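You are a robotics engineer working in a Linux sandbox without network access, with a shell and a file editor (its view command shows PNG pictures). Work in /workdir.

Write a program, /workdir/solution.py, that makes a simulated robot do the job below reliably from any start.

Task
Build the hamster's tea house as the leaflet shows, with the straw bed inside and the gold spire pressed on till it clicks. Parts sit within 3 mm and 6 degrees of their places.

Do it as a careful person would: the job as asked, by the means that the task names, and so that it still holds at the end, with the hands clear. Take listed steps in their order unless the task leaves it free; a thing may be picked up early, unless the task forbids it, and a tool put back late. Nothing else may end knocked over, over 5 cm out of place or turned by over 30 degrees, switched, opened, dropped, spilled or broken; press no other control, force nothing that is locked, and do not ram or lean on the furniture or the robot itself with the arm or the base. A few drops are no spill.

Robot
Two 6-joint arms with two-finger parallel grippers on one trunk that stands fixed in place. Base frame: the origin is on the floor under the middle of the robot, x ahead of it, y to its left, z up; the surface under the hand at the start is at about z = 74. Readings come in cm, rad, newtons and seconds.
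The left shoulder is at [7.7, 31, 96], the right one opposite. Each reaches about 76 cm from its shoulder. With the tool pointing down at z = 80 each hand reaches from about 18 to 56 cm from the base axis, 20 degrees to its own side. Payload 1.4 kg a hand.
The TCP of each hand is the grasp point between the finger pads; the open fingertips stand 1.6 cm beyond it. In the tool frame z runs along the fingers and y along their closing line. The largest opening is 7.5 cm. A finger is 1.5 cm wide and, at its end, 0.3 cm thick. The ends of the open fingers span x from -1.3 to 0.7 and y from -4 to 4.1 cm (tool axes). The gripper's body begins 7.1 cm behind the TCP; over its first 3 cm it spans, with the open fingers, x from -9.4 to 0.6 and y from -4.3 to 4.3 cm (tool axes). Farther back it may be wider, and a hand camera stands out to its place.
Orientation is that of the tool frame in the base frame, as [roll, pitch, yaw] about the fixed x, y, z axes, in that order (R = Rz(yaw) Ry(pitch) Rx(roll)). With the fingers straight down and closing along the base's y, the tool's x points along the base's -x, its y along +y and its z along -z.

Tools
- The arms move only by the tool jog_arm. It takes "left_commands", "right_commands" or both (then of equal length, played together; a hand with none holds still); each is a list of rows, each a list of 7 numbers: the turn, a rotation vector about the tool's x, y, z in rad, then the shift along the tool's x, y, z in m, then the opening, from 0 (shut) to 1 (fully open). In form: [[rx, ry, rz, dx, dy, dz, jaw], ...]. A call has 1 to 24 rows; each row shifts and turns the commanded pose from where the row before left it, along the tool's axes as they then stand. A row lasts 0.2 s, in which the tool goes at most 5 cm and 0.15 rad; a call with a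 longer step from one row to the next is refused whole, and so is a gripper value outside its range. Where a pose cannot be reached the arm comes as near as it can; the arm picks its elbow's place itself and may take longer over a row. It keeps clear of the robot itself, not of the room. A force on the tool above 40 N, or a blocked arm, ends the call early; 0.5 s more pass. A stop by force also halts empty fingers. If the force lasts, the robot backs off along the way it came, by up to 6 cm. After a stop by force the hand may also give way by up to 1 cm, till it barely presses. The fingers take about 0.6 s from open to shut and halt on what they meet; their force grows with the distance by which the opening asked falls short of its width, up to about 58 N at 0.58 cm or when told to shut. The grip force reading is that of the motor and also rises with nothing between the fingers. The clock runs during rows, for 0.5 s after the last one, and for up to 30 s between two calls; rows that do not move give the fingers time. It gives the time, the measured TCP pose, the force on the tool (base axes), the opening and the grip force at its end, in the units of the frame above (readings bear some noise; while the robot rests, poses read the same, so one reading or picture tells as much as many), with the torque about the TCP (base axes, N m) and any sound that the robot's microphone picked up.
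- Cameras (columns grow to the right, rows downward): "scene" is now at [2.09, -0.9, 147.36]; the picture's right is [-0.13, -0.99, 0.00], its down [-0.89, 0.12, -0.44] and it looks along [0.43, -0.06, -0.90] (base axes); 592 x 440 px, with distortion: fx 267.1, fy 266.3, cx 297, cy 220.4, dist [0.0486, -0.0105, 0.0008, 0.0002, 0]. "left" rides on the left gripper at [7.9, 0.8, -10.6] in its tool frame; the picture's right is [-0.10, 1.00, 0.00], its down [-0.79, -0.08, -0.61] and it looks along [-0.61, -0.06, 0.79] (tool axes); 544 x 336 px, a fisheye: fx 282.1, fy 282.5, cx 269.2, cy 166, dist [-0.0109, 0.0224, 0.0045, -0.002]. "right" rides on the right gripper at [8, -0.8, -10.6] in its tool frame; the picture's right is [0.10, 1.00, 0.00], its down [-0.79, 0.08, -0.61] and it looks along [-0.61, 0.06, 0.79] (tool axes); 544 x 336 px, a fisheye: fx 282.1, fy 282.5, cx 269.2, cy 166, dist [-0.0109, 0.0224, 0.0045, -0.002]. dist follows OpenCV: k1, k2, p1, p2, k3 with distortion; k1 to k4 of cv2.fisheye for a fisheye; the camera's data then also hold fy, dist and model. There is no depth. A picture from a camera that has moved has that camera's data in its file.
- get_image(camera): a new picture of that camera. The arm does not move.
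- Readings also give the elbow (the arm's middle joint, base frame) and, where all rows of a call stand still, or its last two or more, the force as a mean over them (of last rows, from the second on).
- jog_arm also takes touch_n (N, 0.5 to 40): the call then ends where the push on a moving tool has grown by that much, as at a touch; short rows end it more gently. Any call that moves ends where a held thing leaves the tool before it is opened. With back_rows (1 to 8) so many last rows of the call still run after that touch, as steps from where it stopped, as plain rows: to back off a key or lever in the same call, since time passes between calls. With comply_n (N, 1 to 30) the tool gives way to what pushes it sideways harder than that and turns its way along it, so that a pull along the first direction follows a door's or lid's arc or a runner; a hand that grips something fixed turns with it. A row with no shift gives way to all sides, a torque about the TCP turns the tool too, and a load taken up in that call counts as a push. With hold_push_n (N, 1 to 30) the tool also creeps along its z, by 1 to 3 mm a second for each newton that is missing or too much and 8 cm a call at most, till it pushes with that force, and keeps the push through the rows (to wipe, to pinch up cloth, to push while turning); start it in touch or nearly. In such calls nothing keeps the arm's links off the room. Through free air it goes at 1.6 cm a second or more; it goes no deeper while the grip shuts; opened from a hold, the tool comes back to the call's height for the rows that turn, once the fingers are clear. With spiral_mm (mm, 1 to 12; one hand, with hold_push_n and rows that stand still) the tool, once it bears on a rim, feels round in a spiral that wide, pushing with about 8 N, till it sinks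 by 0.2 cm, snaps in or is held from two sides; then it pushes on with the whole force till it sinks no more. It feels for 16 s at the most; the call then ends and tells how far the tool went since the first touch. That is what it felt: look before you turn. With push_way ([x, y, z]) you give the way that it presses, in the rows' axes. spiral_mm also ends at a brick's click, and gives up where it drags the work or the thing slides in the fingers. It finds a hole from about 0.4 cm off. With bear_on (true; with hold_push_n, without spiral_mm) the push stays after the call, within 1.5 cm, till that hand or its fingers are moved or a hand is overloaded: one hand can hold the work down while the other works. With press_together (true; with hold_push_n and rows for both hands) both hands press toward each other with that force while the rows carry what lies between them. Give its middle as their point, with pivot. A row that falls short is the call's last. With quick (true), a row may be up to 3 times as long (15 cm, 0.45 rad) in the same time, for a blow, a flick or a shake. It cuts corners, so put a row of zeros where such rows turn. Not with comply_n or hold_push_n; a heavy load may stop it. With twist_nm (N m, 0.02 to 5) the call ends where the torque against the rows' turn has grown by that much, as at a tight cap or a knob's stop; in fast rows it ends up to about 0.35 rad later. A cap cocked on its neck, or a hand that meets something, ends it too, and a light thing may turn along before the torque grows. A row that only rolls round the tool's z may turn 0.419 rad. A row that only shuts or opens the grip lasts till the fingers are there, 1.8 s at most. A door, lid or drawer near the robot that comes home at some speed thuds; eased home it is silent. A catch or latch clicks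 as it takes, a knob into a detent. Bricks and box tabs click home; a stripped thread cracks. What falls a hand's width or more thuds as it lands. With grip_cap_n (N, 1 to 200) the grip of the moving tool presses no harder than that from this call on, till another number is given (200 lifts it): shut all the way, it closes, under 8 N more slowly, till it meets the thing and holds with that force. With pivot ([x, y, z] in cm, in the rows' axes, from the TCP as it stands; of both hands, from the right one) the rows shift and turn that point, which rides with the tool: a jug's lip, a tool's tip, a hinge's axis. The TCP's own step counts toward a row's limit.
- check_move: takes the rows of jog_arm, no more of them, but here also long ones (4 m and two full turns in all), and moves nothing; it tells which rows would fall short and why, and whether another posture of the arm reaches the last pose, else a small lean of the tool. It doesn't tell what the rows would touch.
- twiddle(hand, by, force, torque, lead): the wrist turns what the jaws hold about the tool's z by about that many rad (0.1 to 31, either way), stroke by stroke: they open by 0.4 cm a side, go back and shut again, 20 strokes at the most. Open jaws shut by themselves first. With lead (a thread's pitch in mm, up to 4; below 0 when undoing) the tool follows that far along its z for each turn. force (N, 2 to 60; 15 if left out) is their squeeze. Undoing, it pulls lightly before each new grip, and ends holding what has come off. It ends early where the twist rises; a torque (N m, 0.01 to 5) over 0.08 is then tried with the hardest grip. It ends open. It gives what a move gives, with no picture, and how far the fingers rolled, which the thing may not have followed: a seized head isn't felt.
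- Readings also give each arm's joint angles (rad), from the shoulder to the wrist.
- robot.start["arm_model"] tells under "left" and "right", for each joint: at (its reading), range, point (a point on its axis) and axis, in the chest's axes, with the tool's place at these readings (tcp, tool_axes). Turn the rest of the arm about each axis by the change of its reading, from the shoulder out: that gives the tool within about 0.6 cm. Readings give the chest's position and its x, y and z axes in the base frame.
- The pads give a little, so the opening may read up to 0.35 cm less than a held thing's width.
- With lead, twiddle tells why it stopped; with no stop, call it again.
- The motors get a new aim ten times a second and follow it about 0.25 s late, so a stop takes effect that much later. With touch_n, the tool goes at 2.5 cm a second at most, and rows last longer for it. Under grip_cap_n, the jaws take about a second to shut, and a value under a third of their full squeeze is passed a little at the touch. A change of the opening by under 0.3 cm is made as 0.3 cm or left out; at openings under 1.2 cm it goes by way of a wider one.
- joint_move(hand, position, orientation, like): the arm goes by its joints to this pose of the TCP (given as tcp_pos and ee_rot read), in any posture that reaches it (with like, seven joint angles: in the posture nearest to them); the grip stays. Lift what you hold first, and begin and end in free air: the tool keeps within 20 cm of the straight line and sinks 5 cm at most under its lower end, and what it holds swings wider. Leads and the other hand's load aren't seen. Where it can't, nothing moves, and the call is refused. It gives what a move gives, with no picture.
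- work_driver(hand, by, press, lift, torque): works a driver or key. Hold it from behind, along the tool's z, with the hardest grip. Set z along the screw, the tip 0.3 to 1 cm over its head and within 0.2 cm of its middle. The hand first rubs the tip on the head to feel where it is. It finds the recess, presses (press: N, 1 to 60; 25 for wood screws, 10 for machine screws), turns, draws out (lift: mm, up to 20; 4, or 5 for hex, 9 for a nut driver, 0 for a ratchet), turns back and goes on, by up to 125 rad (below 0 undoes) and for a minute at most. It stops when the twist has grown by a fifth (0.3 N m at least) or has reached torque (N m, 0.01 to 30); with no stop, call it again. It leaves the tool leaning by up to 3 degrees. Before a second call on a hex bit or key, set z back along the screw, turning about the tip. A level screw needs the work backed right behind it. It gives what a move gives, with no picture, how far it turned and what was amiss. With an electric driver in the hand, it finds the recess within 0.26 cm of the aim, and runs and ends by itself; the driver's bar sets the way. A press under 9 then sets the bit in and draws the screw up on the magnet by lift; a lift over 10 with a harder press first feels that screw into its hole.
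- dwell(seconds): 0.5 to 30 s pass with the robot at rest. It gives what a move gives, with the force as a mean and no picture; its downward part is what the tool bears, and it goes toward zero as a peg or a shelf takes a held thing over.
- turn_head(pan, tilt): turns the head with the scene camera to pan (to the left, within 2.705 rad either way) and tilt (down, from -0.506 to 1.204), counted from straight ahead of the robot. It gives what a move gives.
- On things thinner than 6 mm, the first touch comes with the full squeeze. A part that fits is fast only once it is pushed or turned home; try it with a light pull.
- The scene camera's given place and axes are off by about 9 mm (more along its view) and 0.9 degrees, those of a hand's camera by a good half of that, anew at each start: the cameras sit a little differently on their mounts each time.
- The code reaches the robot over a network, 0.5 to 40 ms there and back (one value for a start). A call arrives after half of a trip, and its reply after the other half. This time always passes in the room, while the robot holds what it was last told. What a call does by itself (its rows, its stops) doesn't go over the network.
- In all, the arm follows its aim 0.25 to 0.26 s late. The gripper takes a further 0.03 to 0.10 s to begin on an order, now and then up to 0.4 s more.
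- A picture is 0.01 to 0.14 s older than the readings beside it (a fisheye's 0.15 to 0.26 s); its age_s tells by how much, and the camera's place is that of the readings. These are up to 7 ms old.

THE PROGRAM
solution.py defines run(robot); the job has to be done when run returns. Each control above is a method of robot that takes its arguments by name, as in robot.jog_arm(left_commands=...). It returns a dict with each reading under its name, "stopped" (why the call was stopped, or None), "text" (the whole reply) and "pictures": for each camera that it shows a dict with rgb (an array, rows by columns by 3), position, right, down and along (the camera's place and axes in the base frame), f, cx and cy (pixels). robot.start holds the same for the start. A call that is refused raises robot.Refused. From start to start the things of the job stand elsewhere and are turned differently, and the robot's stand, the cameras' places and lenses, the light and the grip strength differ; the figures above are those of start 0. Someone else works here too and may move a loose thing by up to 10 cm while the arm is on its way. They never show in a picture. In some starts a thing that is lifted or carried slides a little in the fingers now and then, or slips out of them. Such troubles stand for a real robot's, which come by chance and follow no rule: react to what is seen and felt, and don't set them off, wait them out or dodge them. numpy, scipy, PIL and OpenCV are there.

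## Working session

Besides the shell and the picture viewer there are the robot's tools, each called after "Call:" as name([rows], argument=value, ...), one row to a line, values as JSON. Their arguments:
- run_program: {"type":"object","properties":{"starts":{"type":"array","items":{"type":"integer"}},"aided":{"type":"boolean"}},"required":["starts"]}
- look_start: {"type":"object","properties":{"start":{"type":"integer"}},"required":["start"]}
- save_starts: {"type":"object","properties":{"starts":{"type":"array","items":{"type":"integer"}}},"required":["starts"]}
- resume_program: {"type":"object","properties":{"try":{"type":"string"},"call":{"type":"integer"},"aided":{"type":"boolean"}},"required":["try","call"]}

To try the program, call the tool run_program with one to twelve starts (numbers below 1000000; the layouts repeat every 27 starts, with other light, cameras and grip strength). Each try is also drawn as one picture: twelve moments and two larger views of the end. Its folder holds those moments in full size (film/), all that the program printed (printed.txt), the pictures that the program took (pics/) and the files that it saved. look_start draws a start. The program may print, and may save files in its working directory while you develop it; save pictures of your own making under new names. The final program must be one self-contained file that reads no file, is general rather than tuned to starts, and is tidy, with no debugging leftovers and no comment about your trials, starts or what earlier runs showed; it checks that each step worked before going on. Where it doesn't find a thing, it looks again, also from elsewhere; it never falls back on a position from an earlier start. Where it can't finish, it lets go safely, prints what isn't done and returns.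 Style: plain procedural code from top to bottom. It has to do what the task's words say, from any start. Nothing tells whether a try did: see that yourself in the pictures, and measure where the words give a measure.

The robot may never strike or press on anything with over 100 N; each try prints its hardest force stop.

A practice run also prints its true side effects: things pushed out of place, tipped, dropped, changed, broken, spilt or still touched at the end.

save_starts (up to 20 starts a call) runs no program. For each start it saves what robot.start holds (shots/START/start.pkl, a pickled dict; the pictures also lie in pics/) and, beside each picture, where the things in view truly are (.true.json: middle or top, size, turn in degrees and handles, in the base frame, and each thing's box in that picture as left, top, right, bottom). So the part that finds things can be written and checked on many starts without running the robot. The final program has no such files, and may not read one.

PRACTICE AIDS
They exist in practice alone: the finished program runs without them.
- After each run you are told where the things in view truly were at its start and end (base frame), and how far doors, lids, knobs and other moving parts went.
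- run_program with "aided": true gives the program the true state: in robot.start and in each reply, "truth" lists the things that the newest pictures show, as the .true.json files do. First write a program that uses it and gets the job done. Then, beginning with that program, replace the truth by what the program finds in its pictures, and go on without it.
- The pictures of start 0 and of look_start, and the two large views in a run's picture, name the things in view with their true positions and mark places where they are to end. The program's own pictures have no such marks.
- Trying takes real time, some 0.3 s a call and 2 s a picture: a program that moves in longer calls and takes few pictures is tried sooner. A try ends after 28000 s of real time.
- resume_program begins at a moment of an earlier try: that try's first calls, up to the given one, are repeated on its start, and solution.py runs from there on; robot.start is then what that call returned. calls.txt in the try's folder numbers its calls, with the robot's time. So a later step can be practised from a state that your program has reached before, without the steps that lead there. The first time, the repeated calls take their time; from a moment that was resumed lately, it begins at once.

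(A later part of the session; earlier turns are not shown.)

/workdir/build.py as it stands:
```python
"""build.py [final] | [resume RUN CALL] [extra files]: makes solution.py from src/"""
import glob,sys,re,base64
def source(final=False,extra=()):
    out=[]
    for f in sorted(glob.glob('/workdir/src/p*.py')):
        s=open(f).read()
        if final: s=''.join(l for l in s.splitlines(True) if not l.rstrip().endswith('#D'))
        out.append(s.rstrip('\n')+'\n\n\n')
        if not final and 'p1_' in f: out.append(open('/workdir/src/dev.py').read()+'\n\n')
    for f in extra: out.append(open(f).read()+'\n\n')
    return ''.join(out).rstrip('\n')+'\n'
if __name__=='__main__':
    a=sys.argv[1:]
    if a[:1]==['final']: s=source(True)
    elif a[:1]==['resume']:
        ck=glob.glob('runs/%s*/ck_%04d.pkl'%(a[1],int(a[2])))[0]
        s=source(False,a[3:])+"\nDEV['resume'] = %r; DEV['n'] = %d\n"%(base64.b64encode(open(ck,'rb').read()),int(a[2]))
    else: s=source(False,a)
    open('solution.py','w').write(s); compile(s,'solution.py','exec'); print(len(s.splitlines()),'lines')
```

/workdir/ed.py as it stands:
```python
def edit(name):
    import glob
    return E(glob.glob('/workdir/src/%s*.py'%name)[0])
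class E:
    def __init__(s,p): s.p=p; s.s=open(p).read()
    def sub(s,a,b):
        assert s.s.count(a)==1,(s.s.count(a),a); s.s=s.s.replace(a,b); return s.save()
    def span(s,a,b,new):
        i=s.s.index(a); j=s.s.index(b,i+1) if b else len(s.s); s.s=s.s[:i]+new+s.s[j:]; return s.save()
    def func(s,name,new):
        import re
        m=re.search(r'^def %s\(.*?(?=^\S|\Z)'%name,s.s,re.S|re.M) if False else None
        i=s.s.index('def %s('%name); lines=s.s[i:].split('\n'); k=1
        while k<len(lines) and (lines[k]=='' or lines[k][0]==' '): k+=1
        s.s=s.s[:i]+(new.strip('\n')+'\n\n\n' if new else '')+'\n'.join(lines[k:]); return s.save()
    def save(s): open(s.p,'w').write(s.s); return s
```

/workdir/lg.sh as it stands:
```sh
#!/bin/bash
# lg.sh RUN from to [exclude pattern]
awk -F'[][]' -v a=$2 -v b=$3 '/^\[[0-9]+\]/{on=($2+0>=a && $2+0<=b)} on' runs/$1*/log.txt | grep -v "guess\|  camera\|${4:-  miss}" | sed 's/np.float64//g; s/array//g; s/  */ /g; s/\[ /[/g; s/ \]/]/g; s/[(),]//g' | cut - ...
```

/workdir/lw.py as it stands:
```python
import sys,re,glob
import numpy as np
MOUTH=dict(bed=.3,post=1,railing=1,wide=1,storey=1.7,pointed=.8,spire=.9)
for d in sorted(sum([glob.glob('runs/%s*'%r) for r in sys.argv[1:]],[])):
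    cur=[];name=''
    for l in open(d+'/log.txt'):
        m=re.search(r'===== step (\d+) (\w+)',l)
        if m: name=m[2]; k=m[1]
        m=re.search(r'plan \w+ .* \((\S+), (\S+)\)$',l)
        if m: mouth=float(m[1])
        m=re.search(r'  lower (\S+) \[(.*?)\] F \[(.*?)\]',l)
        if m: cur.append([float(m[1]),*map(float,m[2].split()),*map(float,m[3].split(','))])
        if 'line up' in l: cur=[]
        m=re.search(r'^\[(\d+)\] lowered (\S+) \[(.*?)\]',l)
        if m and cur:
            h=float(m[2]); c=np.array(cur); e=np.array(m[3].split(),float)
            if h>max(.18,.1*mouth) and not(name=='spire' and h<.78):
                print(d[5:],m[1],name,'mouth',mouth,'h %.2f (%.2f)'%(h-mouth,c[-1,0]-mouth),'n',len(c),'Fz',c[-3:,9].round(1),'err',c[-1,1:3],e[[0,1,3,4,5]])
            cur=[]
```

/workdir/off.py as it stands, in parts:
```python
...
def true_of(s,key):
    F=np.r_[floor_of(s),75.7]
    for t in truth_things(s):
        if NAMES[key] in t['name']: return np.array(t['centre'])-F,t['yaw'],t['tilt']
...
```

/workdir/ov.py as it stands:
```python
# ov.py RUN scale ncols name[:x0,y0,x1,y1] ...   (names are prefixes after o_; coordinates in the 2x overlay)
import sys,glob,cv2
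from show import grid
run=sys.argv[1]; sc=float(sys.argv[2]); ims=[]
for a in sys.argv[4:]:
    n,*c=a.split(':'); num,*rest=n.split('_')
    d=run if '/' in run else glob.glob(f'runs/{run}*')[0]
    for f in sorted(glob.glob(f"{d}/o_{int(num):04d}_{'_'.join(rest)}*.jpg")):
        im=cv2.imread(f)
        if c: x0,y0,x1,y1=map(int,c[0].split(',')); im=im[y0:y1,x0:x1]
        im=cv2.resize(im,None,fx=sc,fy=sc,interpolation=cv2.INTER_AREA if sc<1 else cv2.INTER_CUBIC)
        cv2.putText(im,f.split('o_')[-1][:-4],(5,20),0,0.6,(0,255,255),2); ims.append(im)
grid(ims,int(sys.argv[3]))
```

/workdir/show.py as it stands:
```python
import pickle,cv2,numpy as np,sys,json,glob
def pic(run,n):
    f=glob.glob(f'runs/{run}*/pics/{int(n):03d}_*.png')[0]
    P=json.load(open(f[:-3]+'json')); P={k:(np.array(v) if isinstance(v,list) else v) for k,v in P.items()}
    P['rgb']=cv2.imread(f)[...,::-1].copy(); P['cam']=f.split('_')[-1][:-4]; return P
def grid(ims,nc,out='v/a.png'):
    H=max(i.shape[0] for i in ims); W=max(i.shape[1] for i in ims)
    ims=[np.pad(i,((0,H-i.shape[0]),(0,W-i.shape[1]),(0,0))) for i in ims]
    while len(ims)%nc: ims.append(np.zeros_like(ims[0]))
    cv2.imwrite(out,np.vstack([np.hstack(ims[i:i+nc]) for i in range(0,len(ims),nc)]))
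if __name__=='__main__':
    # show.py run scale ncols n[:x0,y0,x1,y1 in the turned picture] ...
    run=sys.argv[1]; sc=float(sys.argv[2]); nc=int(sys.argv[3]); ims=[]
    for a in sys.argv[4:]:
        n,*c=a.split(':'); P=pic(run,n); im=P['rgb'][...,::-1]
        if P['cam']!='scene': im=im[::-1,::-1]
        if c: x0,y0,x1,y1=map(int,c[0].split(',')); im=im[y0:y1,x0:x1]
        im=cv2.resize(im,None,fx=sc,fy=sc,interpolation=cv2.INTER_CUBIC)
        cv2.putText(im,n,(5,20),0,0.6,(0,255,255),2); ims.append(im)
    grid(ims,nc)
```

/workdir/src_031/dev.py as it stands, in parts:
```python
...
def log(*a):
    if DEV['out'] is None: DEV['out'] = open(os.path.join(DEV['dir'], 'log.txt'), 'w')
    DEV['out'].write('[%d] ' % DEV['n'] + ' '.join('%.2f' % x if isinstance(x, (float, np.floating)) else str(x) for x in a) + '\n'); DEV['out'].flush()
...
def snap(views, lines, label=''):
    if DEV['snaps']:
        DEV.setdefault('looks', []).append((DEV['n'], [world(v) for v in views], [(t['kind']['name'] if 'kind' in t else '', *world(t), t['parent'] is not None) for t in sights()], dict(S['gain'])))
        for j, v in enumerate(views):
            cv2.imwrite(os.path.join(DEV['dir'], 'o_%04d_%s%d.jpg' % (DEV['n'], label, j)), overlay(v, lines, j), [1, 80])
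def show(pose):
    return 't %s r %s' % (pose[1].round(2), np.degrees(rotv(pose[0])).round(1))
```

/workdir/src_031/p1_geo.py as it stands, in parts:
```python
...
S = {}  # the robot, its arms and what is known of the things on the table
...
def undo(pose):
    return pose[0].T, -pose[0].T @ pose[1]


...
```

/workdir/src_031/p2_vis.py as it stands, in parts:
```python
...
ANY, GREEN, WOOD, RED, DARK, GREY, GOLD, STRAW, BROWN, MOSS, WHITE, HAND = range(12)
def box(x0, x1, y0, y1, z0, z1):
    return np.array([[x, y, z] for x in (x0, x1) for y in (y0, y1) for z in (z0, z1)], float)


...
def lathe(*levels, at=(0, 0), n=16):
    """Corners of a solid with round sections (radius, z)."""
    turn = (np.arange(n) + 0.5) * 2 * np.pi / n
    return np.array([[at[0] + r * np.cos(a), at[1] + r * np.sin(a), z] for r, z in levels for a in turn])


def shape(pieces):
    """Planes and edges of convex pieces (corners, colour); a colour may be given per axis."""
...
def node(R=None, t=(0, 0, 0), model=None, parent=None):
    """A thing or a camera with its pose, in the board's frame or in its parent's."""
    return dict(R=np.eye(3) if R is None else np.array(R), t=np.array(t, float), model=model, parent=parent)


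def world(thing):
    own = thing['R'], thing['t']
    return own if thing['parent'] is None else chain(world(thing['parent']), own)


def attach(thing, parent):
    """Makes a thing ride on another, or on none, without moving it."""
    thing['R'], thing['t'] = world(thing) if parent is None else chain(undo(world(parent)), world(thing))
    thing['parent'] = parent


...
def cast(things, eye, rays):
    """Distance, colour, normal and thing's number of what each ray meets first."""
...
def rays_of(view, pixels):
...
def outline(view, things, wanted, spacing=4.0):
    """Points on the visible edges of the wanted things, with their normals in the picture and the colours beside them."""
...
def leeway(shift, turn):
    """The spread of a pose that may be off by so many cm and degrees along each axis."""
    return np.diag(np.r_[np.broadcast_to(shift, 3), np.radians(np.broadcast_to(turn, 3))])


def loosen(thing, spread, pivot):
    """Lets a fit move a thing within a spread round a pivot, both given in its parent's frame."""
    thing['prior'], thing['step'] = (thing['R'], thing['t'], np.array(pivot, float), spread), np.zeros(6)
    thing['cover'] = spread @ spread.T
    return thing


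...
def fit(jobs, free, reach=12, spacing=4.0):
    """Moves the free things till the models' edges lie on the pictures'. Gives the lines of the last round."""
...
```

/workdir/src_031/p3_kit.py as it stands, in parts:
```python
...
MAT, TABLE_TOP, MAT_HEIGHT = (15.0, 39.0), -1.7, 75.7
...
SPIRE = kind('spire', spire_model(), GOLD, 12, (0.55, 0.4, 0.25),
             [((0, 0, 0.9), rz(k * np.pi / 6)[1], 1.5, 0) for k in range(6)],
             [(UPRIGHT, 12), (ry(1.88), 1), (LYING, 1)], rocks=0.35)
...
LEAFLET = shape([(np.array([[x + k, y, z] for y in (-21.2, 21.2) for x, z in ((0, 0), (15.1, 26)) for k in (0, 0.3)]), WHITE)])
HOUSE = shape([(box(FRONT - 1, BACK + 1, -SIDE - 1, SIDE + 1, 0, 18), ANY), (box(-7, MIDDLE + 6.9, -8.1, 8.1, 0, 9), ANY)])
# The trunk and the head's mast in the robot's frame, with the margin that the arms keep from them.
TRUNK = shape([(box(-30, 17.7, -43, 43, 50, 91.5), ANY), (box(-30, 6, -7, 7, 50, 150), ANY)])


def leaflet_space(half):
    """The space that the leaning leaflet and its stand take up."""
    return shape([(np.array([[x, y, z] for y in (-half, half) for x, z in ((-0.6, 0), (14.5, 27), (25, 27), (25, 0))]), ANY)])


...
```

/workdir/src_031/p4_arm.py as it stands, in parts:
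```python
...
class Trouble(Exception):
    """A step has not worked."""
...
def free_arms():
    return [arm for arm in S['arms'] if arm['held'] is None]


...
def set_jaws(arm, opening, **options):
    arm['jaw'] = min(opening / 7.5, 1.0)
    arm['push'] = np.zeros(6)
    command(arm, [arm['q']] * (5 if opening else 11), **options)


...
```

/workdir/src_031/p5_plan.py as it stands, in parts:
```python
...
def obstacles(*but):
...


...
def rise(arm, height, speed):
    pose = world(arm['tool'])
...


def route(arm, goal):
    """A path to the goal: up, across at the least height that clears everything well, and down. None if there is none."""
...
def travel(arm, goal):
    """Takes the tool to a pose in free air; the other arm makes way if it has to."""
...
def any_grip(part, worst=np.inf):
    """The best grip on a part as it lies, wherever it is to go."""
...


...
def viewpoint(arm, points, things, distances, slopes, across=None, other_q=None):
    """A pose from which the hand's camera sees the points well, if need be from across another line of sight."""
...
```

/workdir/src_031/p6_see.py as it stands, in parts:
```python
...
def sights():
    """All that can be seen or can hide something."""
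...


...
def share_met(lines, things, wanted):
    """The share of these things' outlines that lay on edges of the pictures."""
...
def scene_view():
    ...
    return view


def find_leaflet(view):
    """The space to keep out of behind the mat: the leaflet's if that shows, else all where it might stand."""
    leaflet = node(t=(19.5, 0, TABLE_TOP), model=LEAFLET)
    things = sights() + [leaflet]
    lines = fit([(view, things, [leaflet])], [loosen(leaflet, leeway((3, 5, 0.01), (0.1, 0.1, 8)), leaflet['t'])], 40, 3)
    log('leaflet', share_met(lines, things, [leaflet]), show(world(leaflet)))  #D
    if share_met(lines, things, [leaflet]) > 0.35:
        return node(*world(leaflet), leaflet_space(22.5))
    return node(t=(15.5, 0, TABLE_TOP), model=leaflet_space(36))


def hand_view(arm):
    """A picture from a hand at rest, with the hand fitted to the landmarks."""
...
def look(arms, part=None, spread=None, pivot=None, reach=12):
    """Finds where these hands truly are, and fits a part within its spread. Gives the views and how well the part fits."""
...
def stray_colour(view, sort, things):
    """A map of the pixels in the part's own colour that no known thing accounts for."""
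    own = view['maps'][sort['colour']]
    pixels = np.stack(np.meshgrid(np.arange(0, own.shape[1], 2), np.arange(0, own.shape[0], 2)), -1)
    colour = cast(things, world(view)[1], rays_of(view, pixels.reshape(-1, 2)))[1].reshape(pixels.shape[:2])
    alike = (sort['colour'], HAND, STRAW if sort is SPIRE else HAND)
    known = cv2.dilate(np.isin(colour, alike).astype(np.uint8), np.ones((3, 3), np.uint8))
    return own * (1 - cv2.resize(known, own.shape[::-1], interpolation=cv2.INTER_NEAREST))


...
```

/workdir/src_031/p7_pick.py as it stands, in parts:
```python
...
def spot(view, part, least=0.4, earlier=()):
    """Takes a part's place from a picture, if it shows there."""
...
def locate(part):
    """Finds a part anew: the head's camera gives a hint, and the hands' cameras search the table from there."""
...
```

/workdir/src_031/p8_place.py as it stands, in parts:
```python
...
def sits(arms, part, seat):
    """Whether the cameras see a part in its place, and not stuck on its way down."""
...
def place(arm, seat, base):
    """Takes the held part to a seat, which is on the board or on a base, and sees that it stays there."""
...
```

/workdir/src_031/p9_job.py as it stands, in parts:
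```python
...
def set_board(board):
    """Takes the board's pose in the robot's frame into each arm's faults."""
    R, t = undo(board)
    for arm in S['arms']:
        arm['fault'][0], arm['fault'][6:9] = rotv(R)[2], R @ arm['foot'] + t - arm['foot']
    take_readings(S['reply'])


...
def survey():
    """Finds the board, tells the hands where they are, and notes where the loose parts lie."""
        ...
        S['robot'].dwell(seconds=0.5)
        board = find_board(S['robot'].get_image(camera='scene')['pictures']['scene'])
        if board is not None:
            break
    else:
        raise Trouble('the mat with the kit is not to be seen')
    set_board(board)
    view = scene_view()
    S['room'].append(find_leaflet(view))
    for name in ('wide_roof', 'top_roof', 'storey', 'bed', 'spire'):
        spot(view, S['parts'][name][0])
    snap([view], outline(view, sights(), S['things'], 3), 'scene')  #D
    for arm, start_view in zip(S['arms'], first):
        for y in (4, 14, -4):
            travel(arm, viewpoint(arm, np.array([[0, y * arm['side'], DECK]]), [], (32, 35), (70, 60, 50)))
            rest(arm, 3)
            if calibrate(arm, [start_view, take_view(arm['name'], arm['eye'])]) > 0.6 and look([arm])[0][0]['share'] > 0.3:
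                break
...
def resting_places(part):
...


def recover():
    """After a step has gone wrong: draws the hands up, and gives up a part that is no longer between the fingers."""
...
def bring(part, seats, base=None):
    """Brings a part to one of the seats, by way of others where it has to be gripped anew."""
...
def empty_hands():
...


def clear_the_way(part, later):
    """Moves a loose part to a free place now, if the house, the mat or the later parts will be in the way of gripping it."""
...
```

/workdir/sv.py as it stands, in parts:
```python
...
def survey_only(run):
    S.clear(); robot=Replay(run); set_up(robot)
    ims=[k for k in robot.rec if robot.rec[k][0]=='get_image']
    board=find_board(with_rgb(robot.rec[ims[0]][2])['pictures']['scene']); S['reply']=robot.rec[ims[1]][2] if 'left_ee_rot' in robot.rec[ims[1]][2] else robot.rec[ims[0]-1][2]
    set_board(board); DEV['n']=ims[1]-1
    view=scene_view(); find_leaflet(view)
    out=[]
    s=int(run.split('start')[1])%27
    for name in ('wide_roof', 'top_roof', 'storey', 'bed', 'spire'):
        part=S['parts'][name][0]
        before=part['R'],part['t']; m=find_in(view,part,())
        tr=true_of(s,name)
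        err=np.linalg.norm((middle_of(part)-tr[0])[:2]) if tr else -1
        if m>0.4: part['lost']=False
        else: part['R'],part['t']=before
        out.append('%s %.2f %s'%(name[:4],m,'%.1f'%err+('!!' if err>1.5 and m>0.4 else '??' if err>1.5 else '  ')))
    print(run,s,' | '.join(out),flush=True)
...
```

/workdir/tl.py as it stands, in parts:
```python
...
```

```bash
cd /workdir; cat > e10.py <<'E'
from ed import edit
edit('p3').sub("TRUNK = shape([(box(-30, 17.7, -43, 43, 50, 91.5), ANY), (box(-30, 6, -7, 7, 50, 150), ANY)])",
 "TRUNK = shape([(box(-30, 17.7, -43, 43, 50, 91.5), ANY), (box(-30, 6, -7, 7, 50, 150), ANY)])\nCHEST = shape([(box(-30, 14.7, -41, 41, 50, 89.7), HAND)])")
e=edit('p6')
e.sub("""    colour = cast(things, world(view)[1], rays_of(view, pixels.reshape(-1, 2)))[1].reshape(pixels.shape[:2])
    alike = (sort['colour'], HAND, STRAW if sort is SPIRE else HAND)
""","""    colour = cast(things + S['backdrop'], world(view)[1], rays_of(view, pixels.reshape(-1, 2)))[1].reshape(pixels.shape[:2])
    alike = [sort['colour'], HAND, WHITE] + [STRAW] * (sort is SPIRE)
""")
e.func('find_leaflet','''def find_leaflet(view):
    """Notes the space to keep out of behind the mat: the leaflet's if that shows, else all where it might stand."""
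    leaflet = node(t=(19.5, 0, TABLE_TOP), model=LEAFLET)
    things = sights() + [leaflet]
    lines = fit([(view, things, [leaflet])], [loosen(leaflet, leeway((3, 5, 0.01), (0.1, 0.1, 8)), leaflet['t'])], 40, 3)
    log('leaflet', share_met(lines, things, [leaflet]), show(world(leaflet)))  #D
    if share_met(lines, things, [leaflet]) > 0.35:
        S['room'].append(node(*world(leaflet), leaflet_space(22.5)))
        S['backdrop'].append(leaflet)
    else:
        S['room'].append(node(t=(15.5, 0, TABLE_TOP), model=leaflet_space(36)))
''')
e=edit('p9')
e.sub("    S['room'].append(find_leaflet(view))\n","    find_leaflet(view)\n")
e.sub("""    R, t = undo(board)
    for arm""","""    R, t = undo(board)
    S['backdrop'] = [node(R, t, CHEST)]  # what could be mistaken for parts
    for arm""")
E
python3 e10.py; (python3 sv.py 0 > a1.txt 2>&1 & python3 sv.py 1 > a2.txt 2>&1; wait); cat a1.txt a2.txt > sv1.txt; diff sv0.txt sv1.txt | grep "^>"
```

```text
> 024_start60 6 wide 0.80 1.0   | top_ 0.84 0.4   | stor 0.74 0.6   | bed 0.56 1.1   | spir 0.00 29.6??
> 028_start100 19 wide 0.78 0.8   | top_ 0.80 0.1   | stor 0.70 0.1   | bed 0.64 0.0   | spir 0.48 1.0  
> 028_start118 10 wide 0.84 0.5   | top_ 0.75 0.4   | stor 0.67 0.6   | bed 0.44 1.4   | spir 0.38 0.4  
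> 028_start58 4 wide 0.77 0.1   | top_ 0.87 0.1   | stor 0.79 0.1   | bed 0.57 0.3   | spir 0.37 0.7  
> 028_start65 11 wide 0.80 0.2   | top_ 0.82 0.2   | stor 0.62 0.3   | bed 0.55 0.6   | spir 0.15 0.9  
> 028_start78 24 wide 0.87 0.1   | top_ 0.77 0.1   | stor 0.85 0.1   | bed 0.63 0.7   | spir 0.46 0.3  
> 029_start14 14 wide 0.83 0.1   | top_ 0.80 0.3   | stor 0.66 0.1   | bed 0.46 1.0   | spir 0.00 27.0??
> 029_start16 16 wide 0.86 0.1   | top_ 0.83 0.0   | stor 0.79 0.0   | bed 0.64 0.2   | spir 0.47 0.7  
> 029_start23 23 wide 0.78 0.1   | top_ 0.77 0.1   | stor 0.75 0.0   | bed 0.72 0.1   | spir 0.51 0.1  
> 029_start26 26 wide 0.69 0.9   | top_ 0.78 0.7   | stor 0.71 0.6   | bed 0.58 0.6   | spir 0.40 1.4  
> 030_start87 6 wide 0.82 0.9   | top_ 0.89 0.3   | stor 0.77 0.4   | bed 0.49 0.4   | spir 0.48 1.1  
> 031_start108 0 wide 0.80 0.1   | top_ 0.80 0.1   | stor 0.84 0.1   | bed 0.65 0.0   | spir 0.57 0.1  
> 031_start141 6 wide 0.78 0.8   | top_ 0.79 0.3   | stor 0.63 0.1   | bed 0.48 0.6   | spir 0.00 29.6??
> 024_start73 19 wide 0.76 0.9   | top_ 0.78 0.1   | stor 0.69 0.2   | bed 0.58 0.0   | spir 0.41 0.6  
> 028_start114 6 wide 0.82 0.8   | top_ 0.77 0.2   | stor 0.74 0.1   | bed 0.49 0.1   | spir 0.00 29.6??
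> 028_start55 1 wide 0.80 0.8   | top_ 0.89 0.1   | stor 0.86 0.1   | bed 0.52 0.9   | spir 0.59 1.4  
> 028_start62 8 wide 0.86 0.0   | top_ 0.84 0.1   | stor 0.71 0.1   | bed 0.64 0.1   | spir 0.00 40.7??
> 028_start75 21 wide 0.74 0.4   | top_ 0.78 0.1   | stor 0.71 0.3   | bed 0.53 0.6   | spir 0.47 1.8!!
> 028_start83 2 wide 0.78 0.1   | top_ 0.86 0.1   | stor 0.77 0.1   | bed 0.54 0.3   | spir 0.00 13.6??
> 028_start94 13 wide 0.63 1.0   | top_ 0.90 0.1   | stor 0.85 0.2   | bed 0.70 0.2   | spir 0.52 1.2  
> 029_start15 15 wide 0.85 0.1   | top_ 0.70 0.1   | stor 0.62 0.1   | bed 0.61 0.4   | spir 0.00 27.6??
> 029_start17 17 wide 0.81 0.1   | top_ 0.80 0.1   | stor 0.60 0.4   | bed 0.65 0.2   | spir 0.00 13.9??
> 029_start22 22 wide 0.76 1.1   | top_ 0.84 0.4   | stor 0.63 0.3   | bed 0.47 0.7   | spir 0.55 0.6  
> 029_start25 25 wide 0.75 0.1   | top_ 0.72 0.2   | stor 0.65 0.2   | bed 0.49 0.4   | spir 0.00 11.9??
> 030_start54 0 wide 0.83 0.8   | top_ 0.77 0.5   | stor 0.82 0.8   | bed 0.66 0.5   | spir 0.55 0.8  
> 031_start105 24 wide 0.86 0.1   | top_ 0.76 0.3   | stor 0.86 0.1   | bed 0.63 0.6   | spir 0.44 0.3  
> 031_start129 21 wide 0.80 0.2   | top_ 0.82 0.1   | stor 0.77 0.1   | bed 0.54 0.2   | spir 0.58 2.0!!
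```

```bash
cd /workdir; grep start90 sv1.txt; grep -n "wide roof" runs/029_start90/log.txt | head -20; python3 -c "
from off import *
print(true_of(9,'wide_roof'))"; python3 ov.py 029_start90 1 1 10_scene0
```

```text
028_start90 9 wide 0.54 24.7!! | top_ 0.89 0.1   | stor 0.85 0.1   | bed 0.54 0.3   | spir 0.55 0.1  
6:[10]     guess wide roof [  9.   -34.75   0.72] 0.54 0.45 t [  8.09 -35.31   2.04] r [ 18.8  -8.2 118.3]
7:[10]     guess wide roof [  9.   -34.75   0.72] 0.54 0.42 t [  7.56 -35.31   1.93] r [17.2  3.6 47.7]
8:[10]     guess wide roof [  9.   -34.75   0.72] 0.51 0.37 t [  7.39 -34.86   2.21] r [13.5  6.6 30.8]
9:[10]     guess wide roof [  9.   -34.75   0.72] 0.47 0.47 t [  8.72 -36.21   0.01] r [-0.  -0.2 73.6]
10:[10]     guess wide roof [  1.5  -56.     0.72] 0.49 0.55 t [  3.69 -61.16  -1.7 ] r [ 0.  -0.  83.6]
11:[10]     guess wide roof [  1.5  -56.     0.72] 0.46 0.54 t [  3.64 -61.14  -1.7 ] r [ 0.1  0.1 81.7]
12:[10]     guess wide roof [  1.5  -56.     0.72] 0.45 0.35 t [  4.63 -60.35  -1.7 ] r [-0.  -0.1 13.9]
13:[10]     guess wide roof [  1.5  -56.     0.72] 0.43 0.40 t [  3.95 -60.73  -1.7 ] r [ 0.  -0.  97.7]
14:[10] find wide roof 0.55 t [  3.69 -61.16  -1.7 ] r [ 0.  -0.  83.6]
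1796:[1023] ===== step 11 wide roof robot t 1263.50 real 1674.81 cpu 144.59
1806:[1029]   part wide roof 0.00 [ 0.    0.01 -0.   -0.   -0.   -0.08] t [  3.69 -61.15  -1.7 ] r [ 0.  -0.  83.6]
1807:[1029] find wide roof 0.00 t [  3.69 -61.15  -1.7 ] r [ 0.  -0.  83.6]
1810:[1033]     guess wide roof [  9.   -35.     0.72] 0.71 0.81 t [ 10.35 -37.19   0.  ] r [  1.6  -1.1 166.3]
1811:[1033]     guess wide roof [  9.   -35.     0.72] 0.66 0.81 t [ 10.37 -37.2    0.  ] r [  0.9   0.9 -13.1]
1812:[1033]     guess wide roof [  9.   -35.     0.72] 0.64 0.82 t [ 10.34 -37.17   0.  ] r [  1.8  -0.8 166.2]
1813:[1033]     guess wide roof [  9.   -35.     0.72] 0.63 0.60 t [ 10.19 -37.17   0.01] r [ 0.   0.2 88.3]
1814:[1033] find wide roof 0.82 t [ 10.34 -37.17   0.  ] r [  1.8  -0.8 166.2]
1818:[1038]     guess wide roof [  8.5  -36.     0.72] 0.69 0.85 t [ 10.25 -37.65   0.09] r [  5.5  -4.8 166.3]
1819:[1038] find wide roof 0.85 t [ 10.25 -37.65   0.09] r [  5.5  -4.8 166.3]
1825:[1043]   part wide roof 0.86 [-0.    0.01  0.01  0.35  0.32  0.08] t [ 10.25 -37.64   0.1 ] r [  6.1  -5.3 166.3]
(array([ 10.6, -37.4,   1.1]), 77.0, 6)
```

View /workdir/v/a.png

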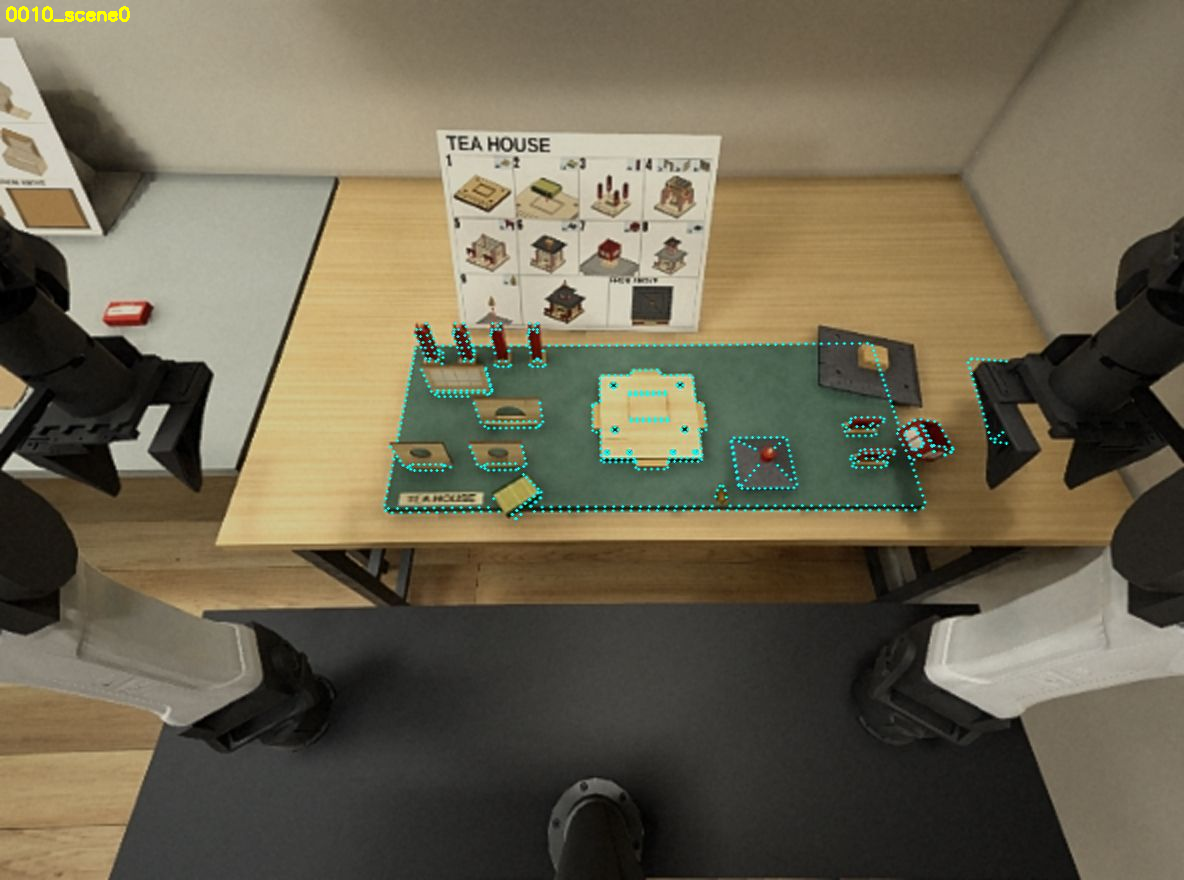

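```bash
cd /workdir; cat > e11.py <<'E'
from ed import edit
e=edit('p9')
e.sub('''    view = scene_view()
    find_leaflet(view)
    for name in ('wide_roof', 'top_roof', 'storey', 'bed', 'spire'):
        spot(view, S['parts'][name][0])
    snap([view], outline(view, sights(), S['things'], 3), 'scene')  #D
''','''    find_leaflet(scene_view())
''')
e.sub('"""Finds the board, tells the hands where they are, and notes where the loose parts lie."""','"""Finds the board and tells the hands where they are."""')
e.sub('''def steps():''','''def take_stock():
    """Notes where the loose parts lie. What the head's camera does not show plainly, a hand's camera looks for."""
    view, loose = scene_view(), [S['parts'][name][0] for name in ('wide_roof', 'top_roof', 'storey', 'bed', 'spire')]
    unsure = [part for part in loose if not spot(view, part, 0.6)]
    snap([view], outline(view, sights(), S['things'], 3), 'scene')  #D
    for part in unsure:
        try:
            locate(part)
        except Trouble as trouble:
            print('Left for later:', trouble)


def steps():''')
e.func('clear_the_way','''def clear_the_way(part, later):
    """Moves a loose part to a free place now, if the house, the mat or the later parts will be in the way of gripping it."""
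    things, S['things'] = S['things'], S['things'][:2] + [node(model=HOUSE)] + later
    hemmed_in = not part['lost'] and any_grip(part, 16) is None
    S['things'] = things
    log('hemmed in', part['kind']['name'], hemmed_in)  #D
    try:
        if hemmed_in and resting_places(part):
            bring(part, resting_places(part))
    except Trouble as trouble:
        print('Left for later:', trouble)
        recover()
        empty_hands()
''')
e.sub("        survey()\n","        survey()\n        take_stock()\n")
e=edit('p7')
e.func('view_of','''def eye_on(part, point, slopes, across=None):
    """Brings a free hand to where its camera sees a point. Gives the arm, or None if there is no such place."""
    for arm in sorted(free_arms(), key=lambda arm: -arm['side'] * point[1]):
        pose = viewpoint(arm, point + lathe((2, 0.5), n=6), obstacles(part), (24, 28, 33), slopes, across)
        if pose is not None and route(arm, pose) is not None:
            travel(arm, pose)
            set_jaws(arm, 7.5)
            return arm
    return None


def view_of(part, point, slopes=(75, 60, 45), across=None):
    """A view of a point of the table, or None. It keeps its place when the hand moves on."""
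    arm = eye_on(part, point, slopes, across)
    if arm is None:
        return None
    view = look([arm])[0][0]
    attach(view, None)
    return view
''')
e=edit('p8')
e.sub("        if stuck > share + 0.1:\n","        if stuck > max(share + 0.1, 0.6):\n")
e.sub("""    part['fixed'] = share > 0.2
    return share > 0.2 and np.linalg.norm(miss[:3]) < 0.28 and np.degrees(np.linalg.norm(miss[3:])) < 4
""",'''    part['fixed'] = share > 0.3
    return share > 0.3 and np.linalg.norm(miss[:3]) < 0.28 and np.degrees(np.linalg.norm(miss[3:])) < 4


def stays(arms, part, seat):
    """Whether a part that has been let go sits in its place, as the hands see it from where they are or from elsewhere."""
    if sits(arms, part, seat):
        return True
    top = seat[1] + (part['model']['hi'][:, 2].max() - seat[3]) * Z
    for slopes in ((50, 40, 60), (25, 35, 15)):
        arm = eye_on(part, top, slopes, seat[0][:, 1])
        if arm is not None and sits([arm], part, seat):
            return True
    return False
''')
e.sub("""    if not sits(arms, part, seat):
        rise(arm, 3, 1.5)
        if not sits(arms, part, seat):
            raise Trouble('the %s has not stayed in its place' % part['kind']['name'])
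""","""    if not stays(arms, part, seat):
        raise Trouble('the %s has not stayed in its place' % part['kind']['name'])
""")
E
python3 e11.py; python3 lw.py 031; ./lg.sh 031_start87 30 275 'miss \|widen\|follow\|look\|lower \|line up\|drawn' 170 | head -60
```

```text
031_start129 244 post mouth 1.0 h -0.02 (-0.11) n 19 Fz [4.4 2.6 3.3] err [-0.   -0.03] [ 0.02  0.21  0.44 -0.67  0.18]
031_start16 207 post mouth 1.0 h -0.04 (-0.10) n 20 Fz [4.9 4.3 5.1] err [-0.03 -0.04] [-0.13 -0.14 -0.57 -0.37 -0.11]
031_start16 672 railing mouth 1.0 h 0.18 (0.12) n 18 Fz [2.4 3.7 4.9] err [-0.13 -0.09] [-0.17 -0.1  -0.54  0.2   0.03]
031_start16 851 wide mouth 1.0 h -0.10 (-0.18) n 20 Fz [3.1 2.6 4.1] err [-0.   -0.16] [-0.   -0.21 -1.27  0.45 -0.21]
031_start20 205 post mouth 1.0 h 0.04 (-0.08) n 20 Fz [2.6 3.7 3. ] err [0.18 0.01] [ 0.16  0.04  0.61 -0.21  0.08]
031_start20 245 post mouth 1.0 h 0.02 (-0.11) n 18 Fz [2.9 3.4 2.8] err [-0.   -0.04] [-0.05 -0.18 -0.07 -0.19  0.  ]
031_start26 533 wall mouth 1.0 h 0.10 (-0.01) n 19 Fz [2.6 3.  3.4] err [-0.06  0.07] [-0.08  0.08  0.34 -0.07 -0.  ]
031_start26 564 wall mouth 1.0 h 0.10 (0.03) n 19 Fz [3.7 2.8 4.7] err [ 0.01 -0.05] [-0.08 -0.02  0.25 -0.37 -0.24]
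031_start26 596 wall mouth 1.0 h 0.09 (0.03) n 19 Fz [3.9 4.5 5.1] err [-0.03  0.03] [-0.11 -0.01  0.31 -0.16 -0.17]
031_start54 656 railing mouth 1.0 h 0.06 (0.08) n 14 Fz [4.  3.4 3.8] err [-0.15 -0.1 ] [-0.17 -0.04 -0.06  0.31  0.13]
031_start58 649 railing mouth 1.0 h 0.20 (0.10) n 19 Fz [3.5 4.3 4.9] err [ 0.   -0.13] [-0.02 -0.18 -1.01  0.06 -0.06]
031_start73 847 railing mouth 1.0 h 0.19 (0.14) n 20 Fz [3.4 4.  4.7] err [-0.07 -0.09] [-0.06 -0.13 -1.02 -0.1   0.02]
[31] find spire 0.58 t [18.07 -25.5 -0.96] r [-100.8 41.9 100.8]
[36] find spire 0.87 t [18.08 -24.9 -0.97] r [-120.9 12.9 120.8]
[36] hemmed in spire False
[36] hemmed in pointed roof False
[36] hemmed in storey False
[36] ===== step 0 bed robot t 63.20 real 84.54 cpu 12.77
[40] find bed 0.58 t [-15.32 31.89 -0.13] r [-5.6 -23.8 32.2]
[45] find bed 0.79 t [-15.21 32.36 -0.01] r [-8.3 -26.7 39.9]
[45] plan left 11.49 open 0.40 lean 25.78 t [-17.17 29.11 0.85] r [-113. -113. 25.9] to t [-15.21 32.36 -0.01] r [-8.3 -26.7 39.9] 
[50] part bed 0.78 [0.02 -0.11 -0.25 -1.9 -0.69 -0.47] t [-15.19 32.23 -0.26] r [-10.5 -26.7 39.9]
[50] find bed 0.81 t [-15.2 32.21 -0.3] r [-10.5 -26.6 39.9]
[53] part bed 0.88 [0. -0. 0.05 -0.18 -0.26 0.21] t [-15.19 32.21 -0.25] r [-10.7 -26.8 40.1]
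[64] astride [0.04 -0.02 0.02 -0.01 -0.02 -0.] [0.1 -0.6 0.2]
[96] part bed 0.45 [-0.28 -0.36 0.03 -6.34 1.11 15.31] t [-13.94 33.35 0.37] r [-12.8 -25.2 56.8]
[96] find bed 0.76 t [-15. 34.12 -0.12] r [-16.1 -26.9 57.9]
[98] find bed 0.55 t [-15.02 34.7 -0.09] r [-17.8 -26.8 55.]
[103] find bed 0.69 t [-15.05 34.14 -0.06] r [-17.3 -26.2 57.6]
[103] plan left 16.53 open 0.40 lean 28.65 t [-17.83 37.2 0.31] r [94.7 -123.4 -24.2] to t [-15.05 34.14 -0.06] r [-17.3 -26.2 57.6] 
[108] part bed 0.82 [0.05 -0.02 0.01 2.12 0.45 0.84] t [-15. 34.15 -0.05] r [-15. -27. 57.9]
[108] find bed 0.88 t [-15. 34.15 -0.05] r [-14.8 -27.2 58.]
[111] part bed 0.82 [-0. 0. -0. -0.17 0.28 -0.16] t [-15.01 34.15 -0.06] r [-14.9 -26.8 57.9]
[118] astride [0.02 -0.03 -0. 0. -0.01 -0.01] [-0.7 0.3 0.6]
[149] part bed 0.61 [-0.07 -0.15 -0.36 0.09 7.92 -7.06] t [-13.53 32.86 0.5] r [-12.2 -18.5 51.6]
[149] find bed 0.82 t [-13.77 32.81 -0.01] r [-0. -0.1 51.8]
[151] find bed 0.55 t [-14.35 32.13 -0.01] r [-0. -0.1 50.9]
[156] find bed 0.77 t [-13.72 32.78 -0.02] r [0.2 -0. 51.7]
[156] plan right 1.02 open 2.56 lean 30.00 t [-8.2 31.38 6.5] r [-110.4 110.4 29.6] to t [-8.2 33.5 0.] r [0. 0. 0.] 1.0 0.0
[163] part wall 0.85 [0.01 0.04 0. -0.05 -0.01 -0.17] t [-8.19 33.54 0.] r [-0.1 -0. -0.2]
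[166] part wall 0.84 [-0.01 -0. -0. -0.09 0.05 0.08] t [-8.2 33.54 -0.] r [-0.1 0. -0.1]
[172] gap 0.35 force 33.70
[175] plan left 7.79 open 6.80 lean 22.39 t [-12.45 34.37 2.27] r [69.4 -143.3 13.5] to t [1.5 0. 1.2] r [0. 0. 180.] 0.3 0
[180] part bed 0.75 [-0.05 0.03 -0. 0. -0.04 -0.07] t [-13.77 32.82 -0.02] r [0.2 -0.1 51.6]
[180] find bed 0.79 t [-13.77 32.82 -0.02] r [0.2 -0.1 51.6]
[183] part bed 0.78 [0.01 0.01 -0.02 -0.01 -0.02 0.] t [-13.76 32.82 -0.04] r [0.2 -0.1 51.6]
[201] gap 5.51 force 15.90
[207] part bed 0.89 [0.07 0.01 0.05 -0.68 1.93 0.71] t [1.48 0.44 3.2] r [-2.4 -1.2 179.3]
[218] part bed 0.90 [0. -0. -0.01 -0.02 -0.24 -0.03] t [1.7 -0.08 1.86] r [-0.8 0.4 180.]
[222] part bed 0.85 [0. -0. -0. -0.02 0.06 -0.] t [1.52 -0.13 1.79] r [0.1 0.8 179.9]
[228] part bed 0.86 [0. -0. -0. 0. -0.17 -0.03] t [1.42 0.08 1.21] r [0.9 -0.1 179.9]
[228] lowered 0.01 [0.08 -0.08 -0.01 -0.09 -0.56 0.07]
[233] part bed 0.77 [-0.03 0.05 -0.04 -0.13 -0.63 0.22] t [1.47 0.05 1.16] r [1. -0.2 -179.8]
[233] placed 0.77 [0.03 -0.05 0.04 0.13 0.63 -0.22]
[235] part wall 0.90 [-0.08 -0.01 -0.03 0.04 -1.94 -0.13] t [-12.83 -35.43 16.62] r [-20.9 21.7 -88.1]
[240] watch t [-19.01 45.52 22.39] r [60.6 146.4 -12.2]
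[245] part wall 0.72 [0.09 -0.01 0.03 0.16 1.82 0.17] t [-8.22 33.11 2.54] r [-2.5 -0.7 -0.2]
[256] part wall 0.67 [0.01 -0. -0.01 0.01 -0.23 0.04] t [-8.15 33.53 1.18] r [0.3 0.1 -0.]
[269] part wall 0.76 [0.01 -0. -0.02 0.05 -0.04 0.04] t [-8.2 33.45 0.04] r [-0.1 0.3 -0.]
[269] lowered 0.04 [0. 0.05 -0.04 0.07 -0.32 0.01]
[275] part wall 0.71 [0.02 -0.05 0.05 0.1 -0.05 0.07] t [-8.18 33.45 0.05] r [0.1 -0.1 0.1]
[275] placed 0.71 [-0.02 0.05 -0.05 -0.1 0.05 -0.07]
[275] ===== step 1 post robot t 392.40 real 576.57 cpu 50.91
[275] plan left 1.37 open 4.00 lean 30.00 t [11.78 18. 6.44] r [0. 150. 0.] to t [5.7 -5.4 1.2] r [-0. -0. -90.] 1.0 0
```

```bash
cd /workdir; for d in runs/031*; do echo "== $d"; grep -A1 "lowest" $d/log.txt | grep "lowest\|gap" | tr '\n' ' '; grep "] gap" $d/log.txt | tail -1; grep "  press" $d/log.txt | tail -2 | cut -c1-130; done; ./lg.sh 031_start87 1039 1100 'miss \|widen\|follow\|lower \|line up\|drawn' 170 | head -40;  ./lg.sh 031_start141 150 200 'miss \|widen\|follow\|lower \|drawn' 170 | head -40
```

```text
== runs/031_start105
[980] lowest 0.30 [981] gap 1.41 force 50.80 [981] gap 1.41 force 50.80
[985]   press 10 -0.28 [ 0.06 -0.16  0.28 -1.55 -1.29 -0.03] F [-1.9, 2.3, 11.9] False
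[986]   press 12 -0.41 [ 0.08 -0.09  0.41 -1.56 -1.15 -0.02] F [-0.5, 0.0, 15.2] True
== runs/031_start108
[871] gap 1.36 force 30.50
== runs/031_start129
[621] gap 0.31 force 35.90
== runs/031_start141
[1050] lowest 0.27 [1051] gap 1.36 force 33.70 [1051] gap 1.36 force 33.70
[1059]   press 18 -0.29 [ 0.14 -0.01  0.29  0.2  -0.3  -0.25] F [0.9, 1.1, 22.9] False
[1060]   press 20 -0.50 [ 0.19  0.05  0.5   0.43 -0.49 -0.13] F [0.2, -0.2, 24.0] True
== runs/031_start16
[1069] lowest 0.37 [1070] gap 1.35 force 60.00 [1070] gap 1.35 force 60.00
[1079]   press 20 -0.64 [ 0.36 -0.16  0.64 -1.12 -2.08  0.01] F [2.0, -1.2, 23.7] False
[1080]   press 22 -0.81 [ 0.45 -0.14  0.81 -1.22 -2.34  0.03] F [0.0, -0.8, 26.3] True
== runs/031_start20
[1151] lowest 0.26 [1152] gap 1.34 force 32.80 [1152] gap 1.34 force 32.80
[1160]   press 18 -0.62 [ 0.22  0.08  0.62  0.66 -1.67 -0.14] F [1.3, 0.7, 21.1] False
[1161]   press 20 -0.79 [ 0.2   0.1   0.79  0.69 -1.72 -0.14] F [1.7, 0.5, 24.3] True
== runs/031_start26
[1051] lowest 0.37 [1052] gap 1.37 force 52.10 [1052] gap 1.37 force 52.10
[1055]   press 8 -0.24 [ 0.07 -0.11  0.24 -1.13 -0.85 -0.28] F [0.3, 0.3, 13.3] False
[1056]   press 10 -0.39 [ 0.11 -0.09  0.39 -1.16 -0.9  -0.28] F [3.2, -1.8, 16.0] True
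== runs/031_start54
[1003] lowest 0.26 [1004] gap 1.37 force 58.40 [1004] gap 1.37 force 58.40
[1012]   press 18 -0.67 [ 0.26 -0.08  0.67 -1.1  -1.38  0.04] F [0.8, 0.0, 22.5] False
[1013]   press 20 -0.80 [ 0.23 -0.04  0.8  -0.95 -1.34  0.07] F [1.3, -1.6, 23.5] True
== runs/031_start58
[976] lowest 0.32 [977] gap 1.37 force 57.00 [977] gap 1.37 force 57.00
[981]   press 10 -0.10 [ 0.1  -0.03  0.1  -0.03 -0.32  0.18] F [4.6, -2.4, 17.8] False
[982]   press 12 -0.18 [ 0.09 -0.03  0.18 -0.03 -0.32  0.18] F [4.2, -1.4, 18.8] True
== runs/031_start73
[1155] lowest 0.33 [1156] gap 1.35 force 59.90 [1156] gap 1.35 force 59.90
[1160]   press 10 -0.17 [ 0.15  0.1   0.17  0.91 -1.02  0.  ] F [-2.7, -1.0, 11.7] False
[1161]   press 12 -0.29 [ 0.24  0.08  0.29  1.03 -1.21 -0.11] F [-4.0, -2.9, 13.8] True
== runs/031_start78
[798] gap 4.96 force 29.30
== runs/031_start87
[1199] lowest 0.25 [1200] gap 1.39 force 32.80 [1200] gap 1.39 force 32.80
[1209]   press 20 -0.28 [ 0.05  0.01  0.28  0.46 -0.3  -0.1 ] F [-1.2, -1.7, 23.8] False
[1210]   press 22 -0.48 [ 0.15  0.07  0.48  0.62 -0.6  -0.1 ] F [-0.9, -0.8, 25.6] True
[1039] look ['right' 0.91 [-0.02 0.03 -0.01 0.02 0.04 -0.06] 'left' 0.72 [0.01 -0.  0.01 0.02 0.01 0.]]
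[1039] part pointed roof 0.75 [0.03 -0.06 0.08 -1.17 0.19 -0.38] t [1.6 -0.02 11.77] r [-0.8 0.1 -0.4]
[1039] placed 0.75 [-0.03 0.06 -0.08 1.17 -0.19 0.38]
[1039] ===== step 14 spire robot t 1390.10 real 1988.67 cpu 176.94
[1045] look ['right' 0.8 [0.12 0.21 0.02 0.65 -0.11 0.19]]
[1051] look ['right' 0.92 [-0.01 0.02 0.02 0.18 -0.02 -0.11]]
[1051] find spire 0.71 t [18.22 -24.86 -0.97] r [-121.4 12.4 121.]
[1051] plan right 7.18 open 3.70 lean 37.71 t [16.56 -24.52 0.06] r [14.4 141.7 -5.] to t [-3.45 -16. 0.25] r [-31.3 0. 177.3] 0 0
[1057] look ['right' 0.92 [0.  -0.16 0.  0.05 0.12 -0.29]]
[1057] part spire 0.76 [0.19 -0.08 0.01 -0.02 -0.09 -0.29] t [18.41 -24.95 -0.95] r [-121.3 12.7 120.7]
[1060] look ['right' 0.91 [0.02 0.  -0.  -0.04 0.05 -0.]]
[1060] part spire 0.69 [0.17 -0.07 0.01 -0.01 -0.08 0.21] t [18.59 -25.01 -0.94] r [-121.6 12.5 120.8]
[1068] gap 1.39 force 32.20
[1073] look ['right' 0.76 [-0.07 -0.02 -0.07 -0.15 -0.12 0.38]]
[1073] part spire 0.83 [0.55 -0.03 -0.63 -0.12 -13.63 -0.35] t [-3.37 -16.11 3.1] r [52.5 0.1 -171.2]
[1073] TROUBLE the right arm is too short
[1076] look ['right' 0.78 [0.03 -0.02 0.02 0.05 0.  -0.07]]
[1076] part spire 0.77 [0.02 -0.01 -0.04 -0.01 -1.15 -0.01] t [-3.21 -16.09 5.16] r [54.7 0.2 -170.5]
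[1082] look ['right' 0.84 [-0.01 -0.06 -0.27 -0.6  -0.17 0.19]]
[1082] part spire 0.52 [0. 0.01 -0.01 0.06 0.21 0.12] t [-3.3 17.21 2.82] r [117.1 48.7 -86.3]
[156] gap 1.74 force 31.70
[159] watch t [-19.51 -6.15 23.58] r [0. 147.4 0.]
[165] look ['left' 0.94 [-0.16 0.22 -0.21 0.6  -0.04 0.15] 'right' 0.84 [-0.1  -0.17 -0.16 -0.59 -0.2  -0.15]]
[165] part post 0.46 [0.12 -0. 0.32 -0.12 -2.05 -0.14] t [5.48 -5.44 3.73] r [-1.3 -1.2 -88.9]
[165] line up False 0 [0.33 -0.05 -1.08 1.24 -0.43 -1.04]
[171] look ['left' 0.93 [-0.05 0.04 -0.17 0.18 0.11 -0.08] 'right' 0.83 [-0.  -0.03 -0.01 0.02 -0.03 0.02]]
[171] part post 0.51 [-0.03 0.01 -0.05 -0.14 -0.51 0.16] t [5.68 -5.35 1.19] r [-0.3 -0. -90.1]
[171] line up False 1 [0.14 -0.17 1.46 -0.17 -0.5 0.14]
[171] TROUBLE the seat is out of reach with this grip
[174] look ['left' 0.92 [0.09 -0.09 0.14 -0.19 -0.12 0.09]]
[174] part post 0.46 [0.03 -0. -0.05 -0.11 -0.22 0.05] t [5.72 -5.33 2.06] r [-0.5 -1.7 -90.1]
[176] watch t [-20.6 -16.6 27.63] r [-40.9 152.6 8.2]
[181] look ['left' 0.97 [-0.02 -0.06 -0.01 -0.03 -0.08 -0.13] 'right' 0.71 [-0.13 0.13 0.08 0.45 -0.6  0.02]]
[181] part post 0.49 [0.01 -0.01 -0.02 -0.05 -0.2 -0.02] t [-2.92 -5.49 3.64] r [0. 0.1 -90.9]
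[181] line up False 0 [0.33 -0.06 -0.99 -0.55 -0.4 0.88]
[185] look ['left' 0.97 [0.03 0.03 0.01 -0.  -0.07 0.02] 'right' 0.7 [-0.01 -0.  -0.  0.01 -0.02 0.]]
[185] part post 0.56 [-0.01 0. 0.02 0.03 0.42 0.02] t [-2.58 -5.56 2.7] r [0.7 -0.3 -89.7]
[185] line up False 1 [-0.02 0.01 -0.05 -0.66 0.32 -0.34]
[199] look ['left' 0.96 [-0.  0.01 -0.  0.04 0.05 0.04] 'right' 0.71 [-0.  -0.01 -0.  0.02 -0.01 -0.01]]
[199] part post 0.54 [0. 0. -0.01 0.12 -0.42 -0.03] t [-2.74 -5.38 1.25] r [0.3 0.7 -89.8]
[199] lowered 0.05 [0.04 -0.02 -0.05 -0.65 -0.23 -0.21]
```

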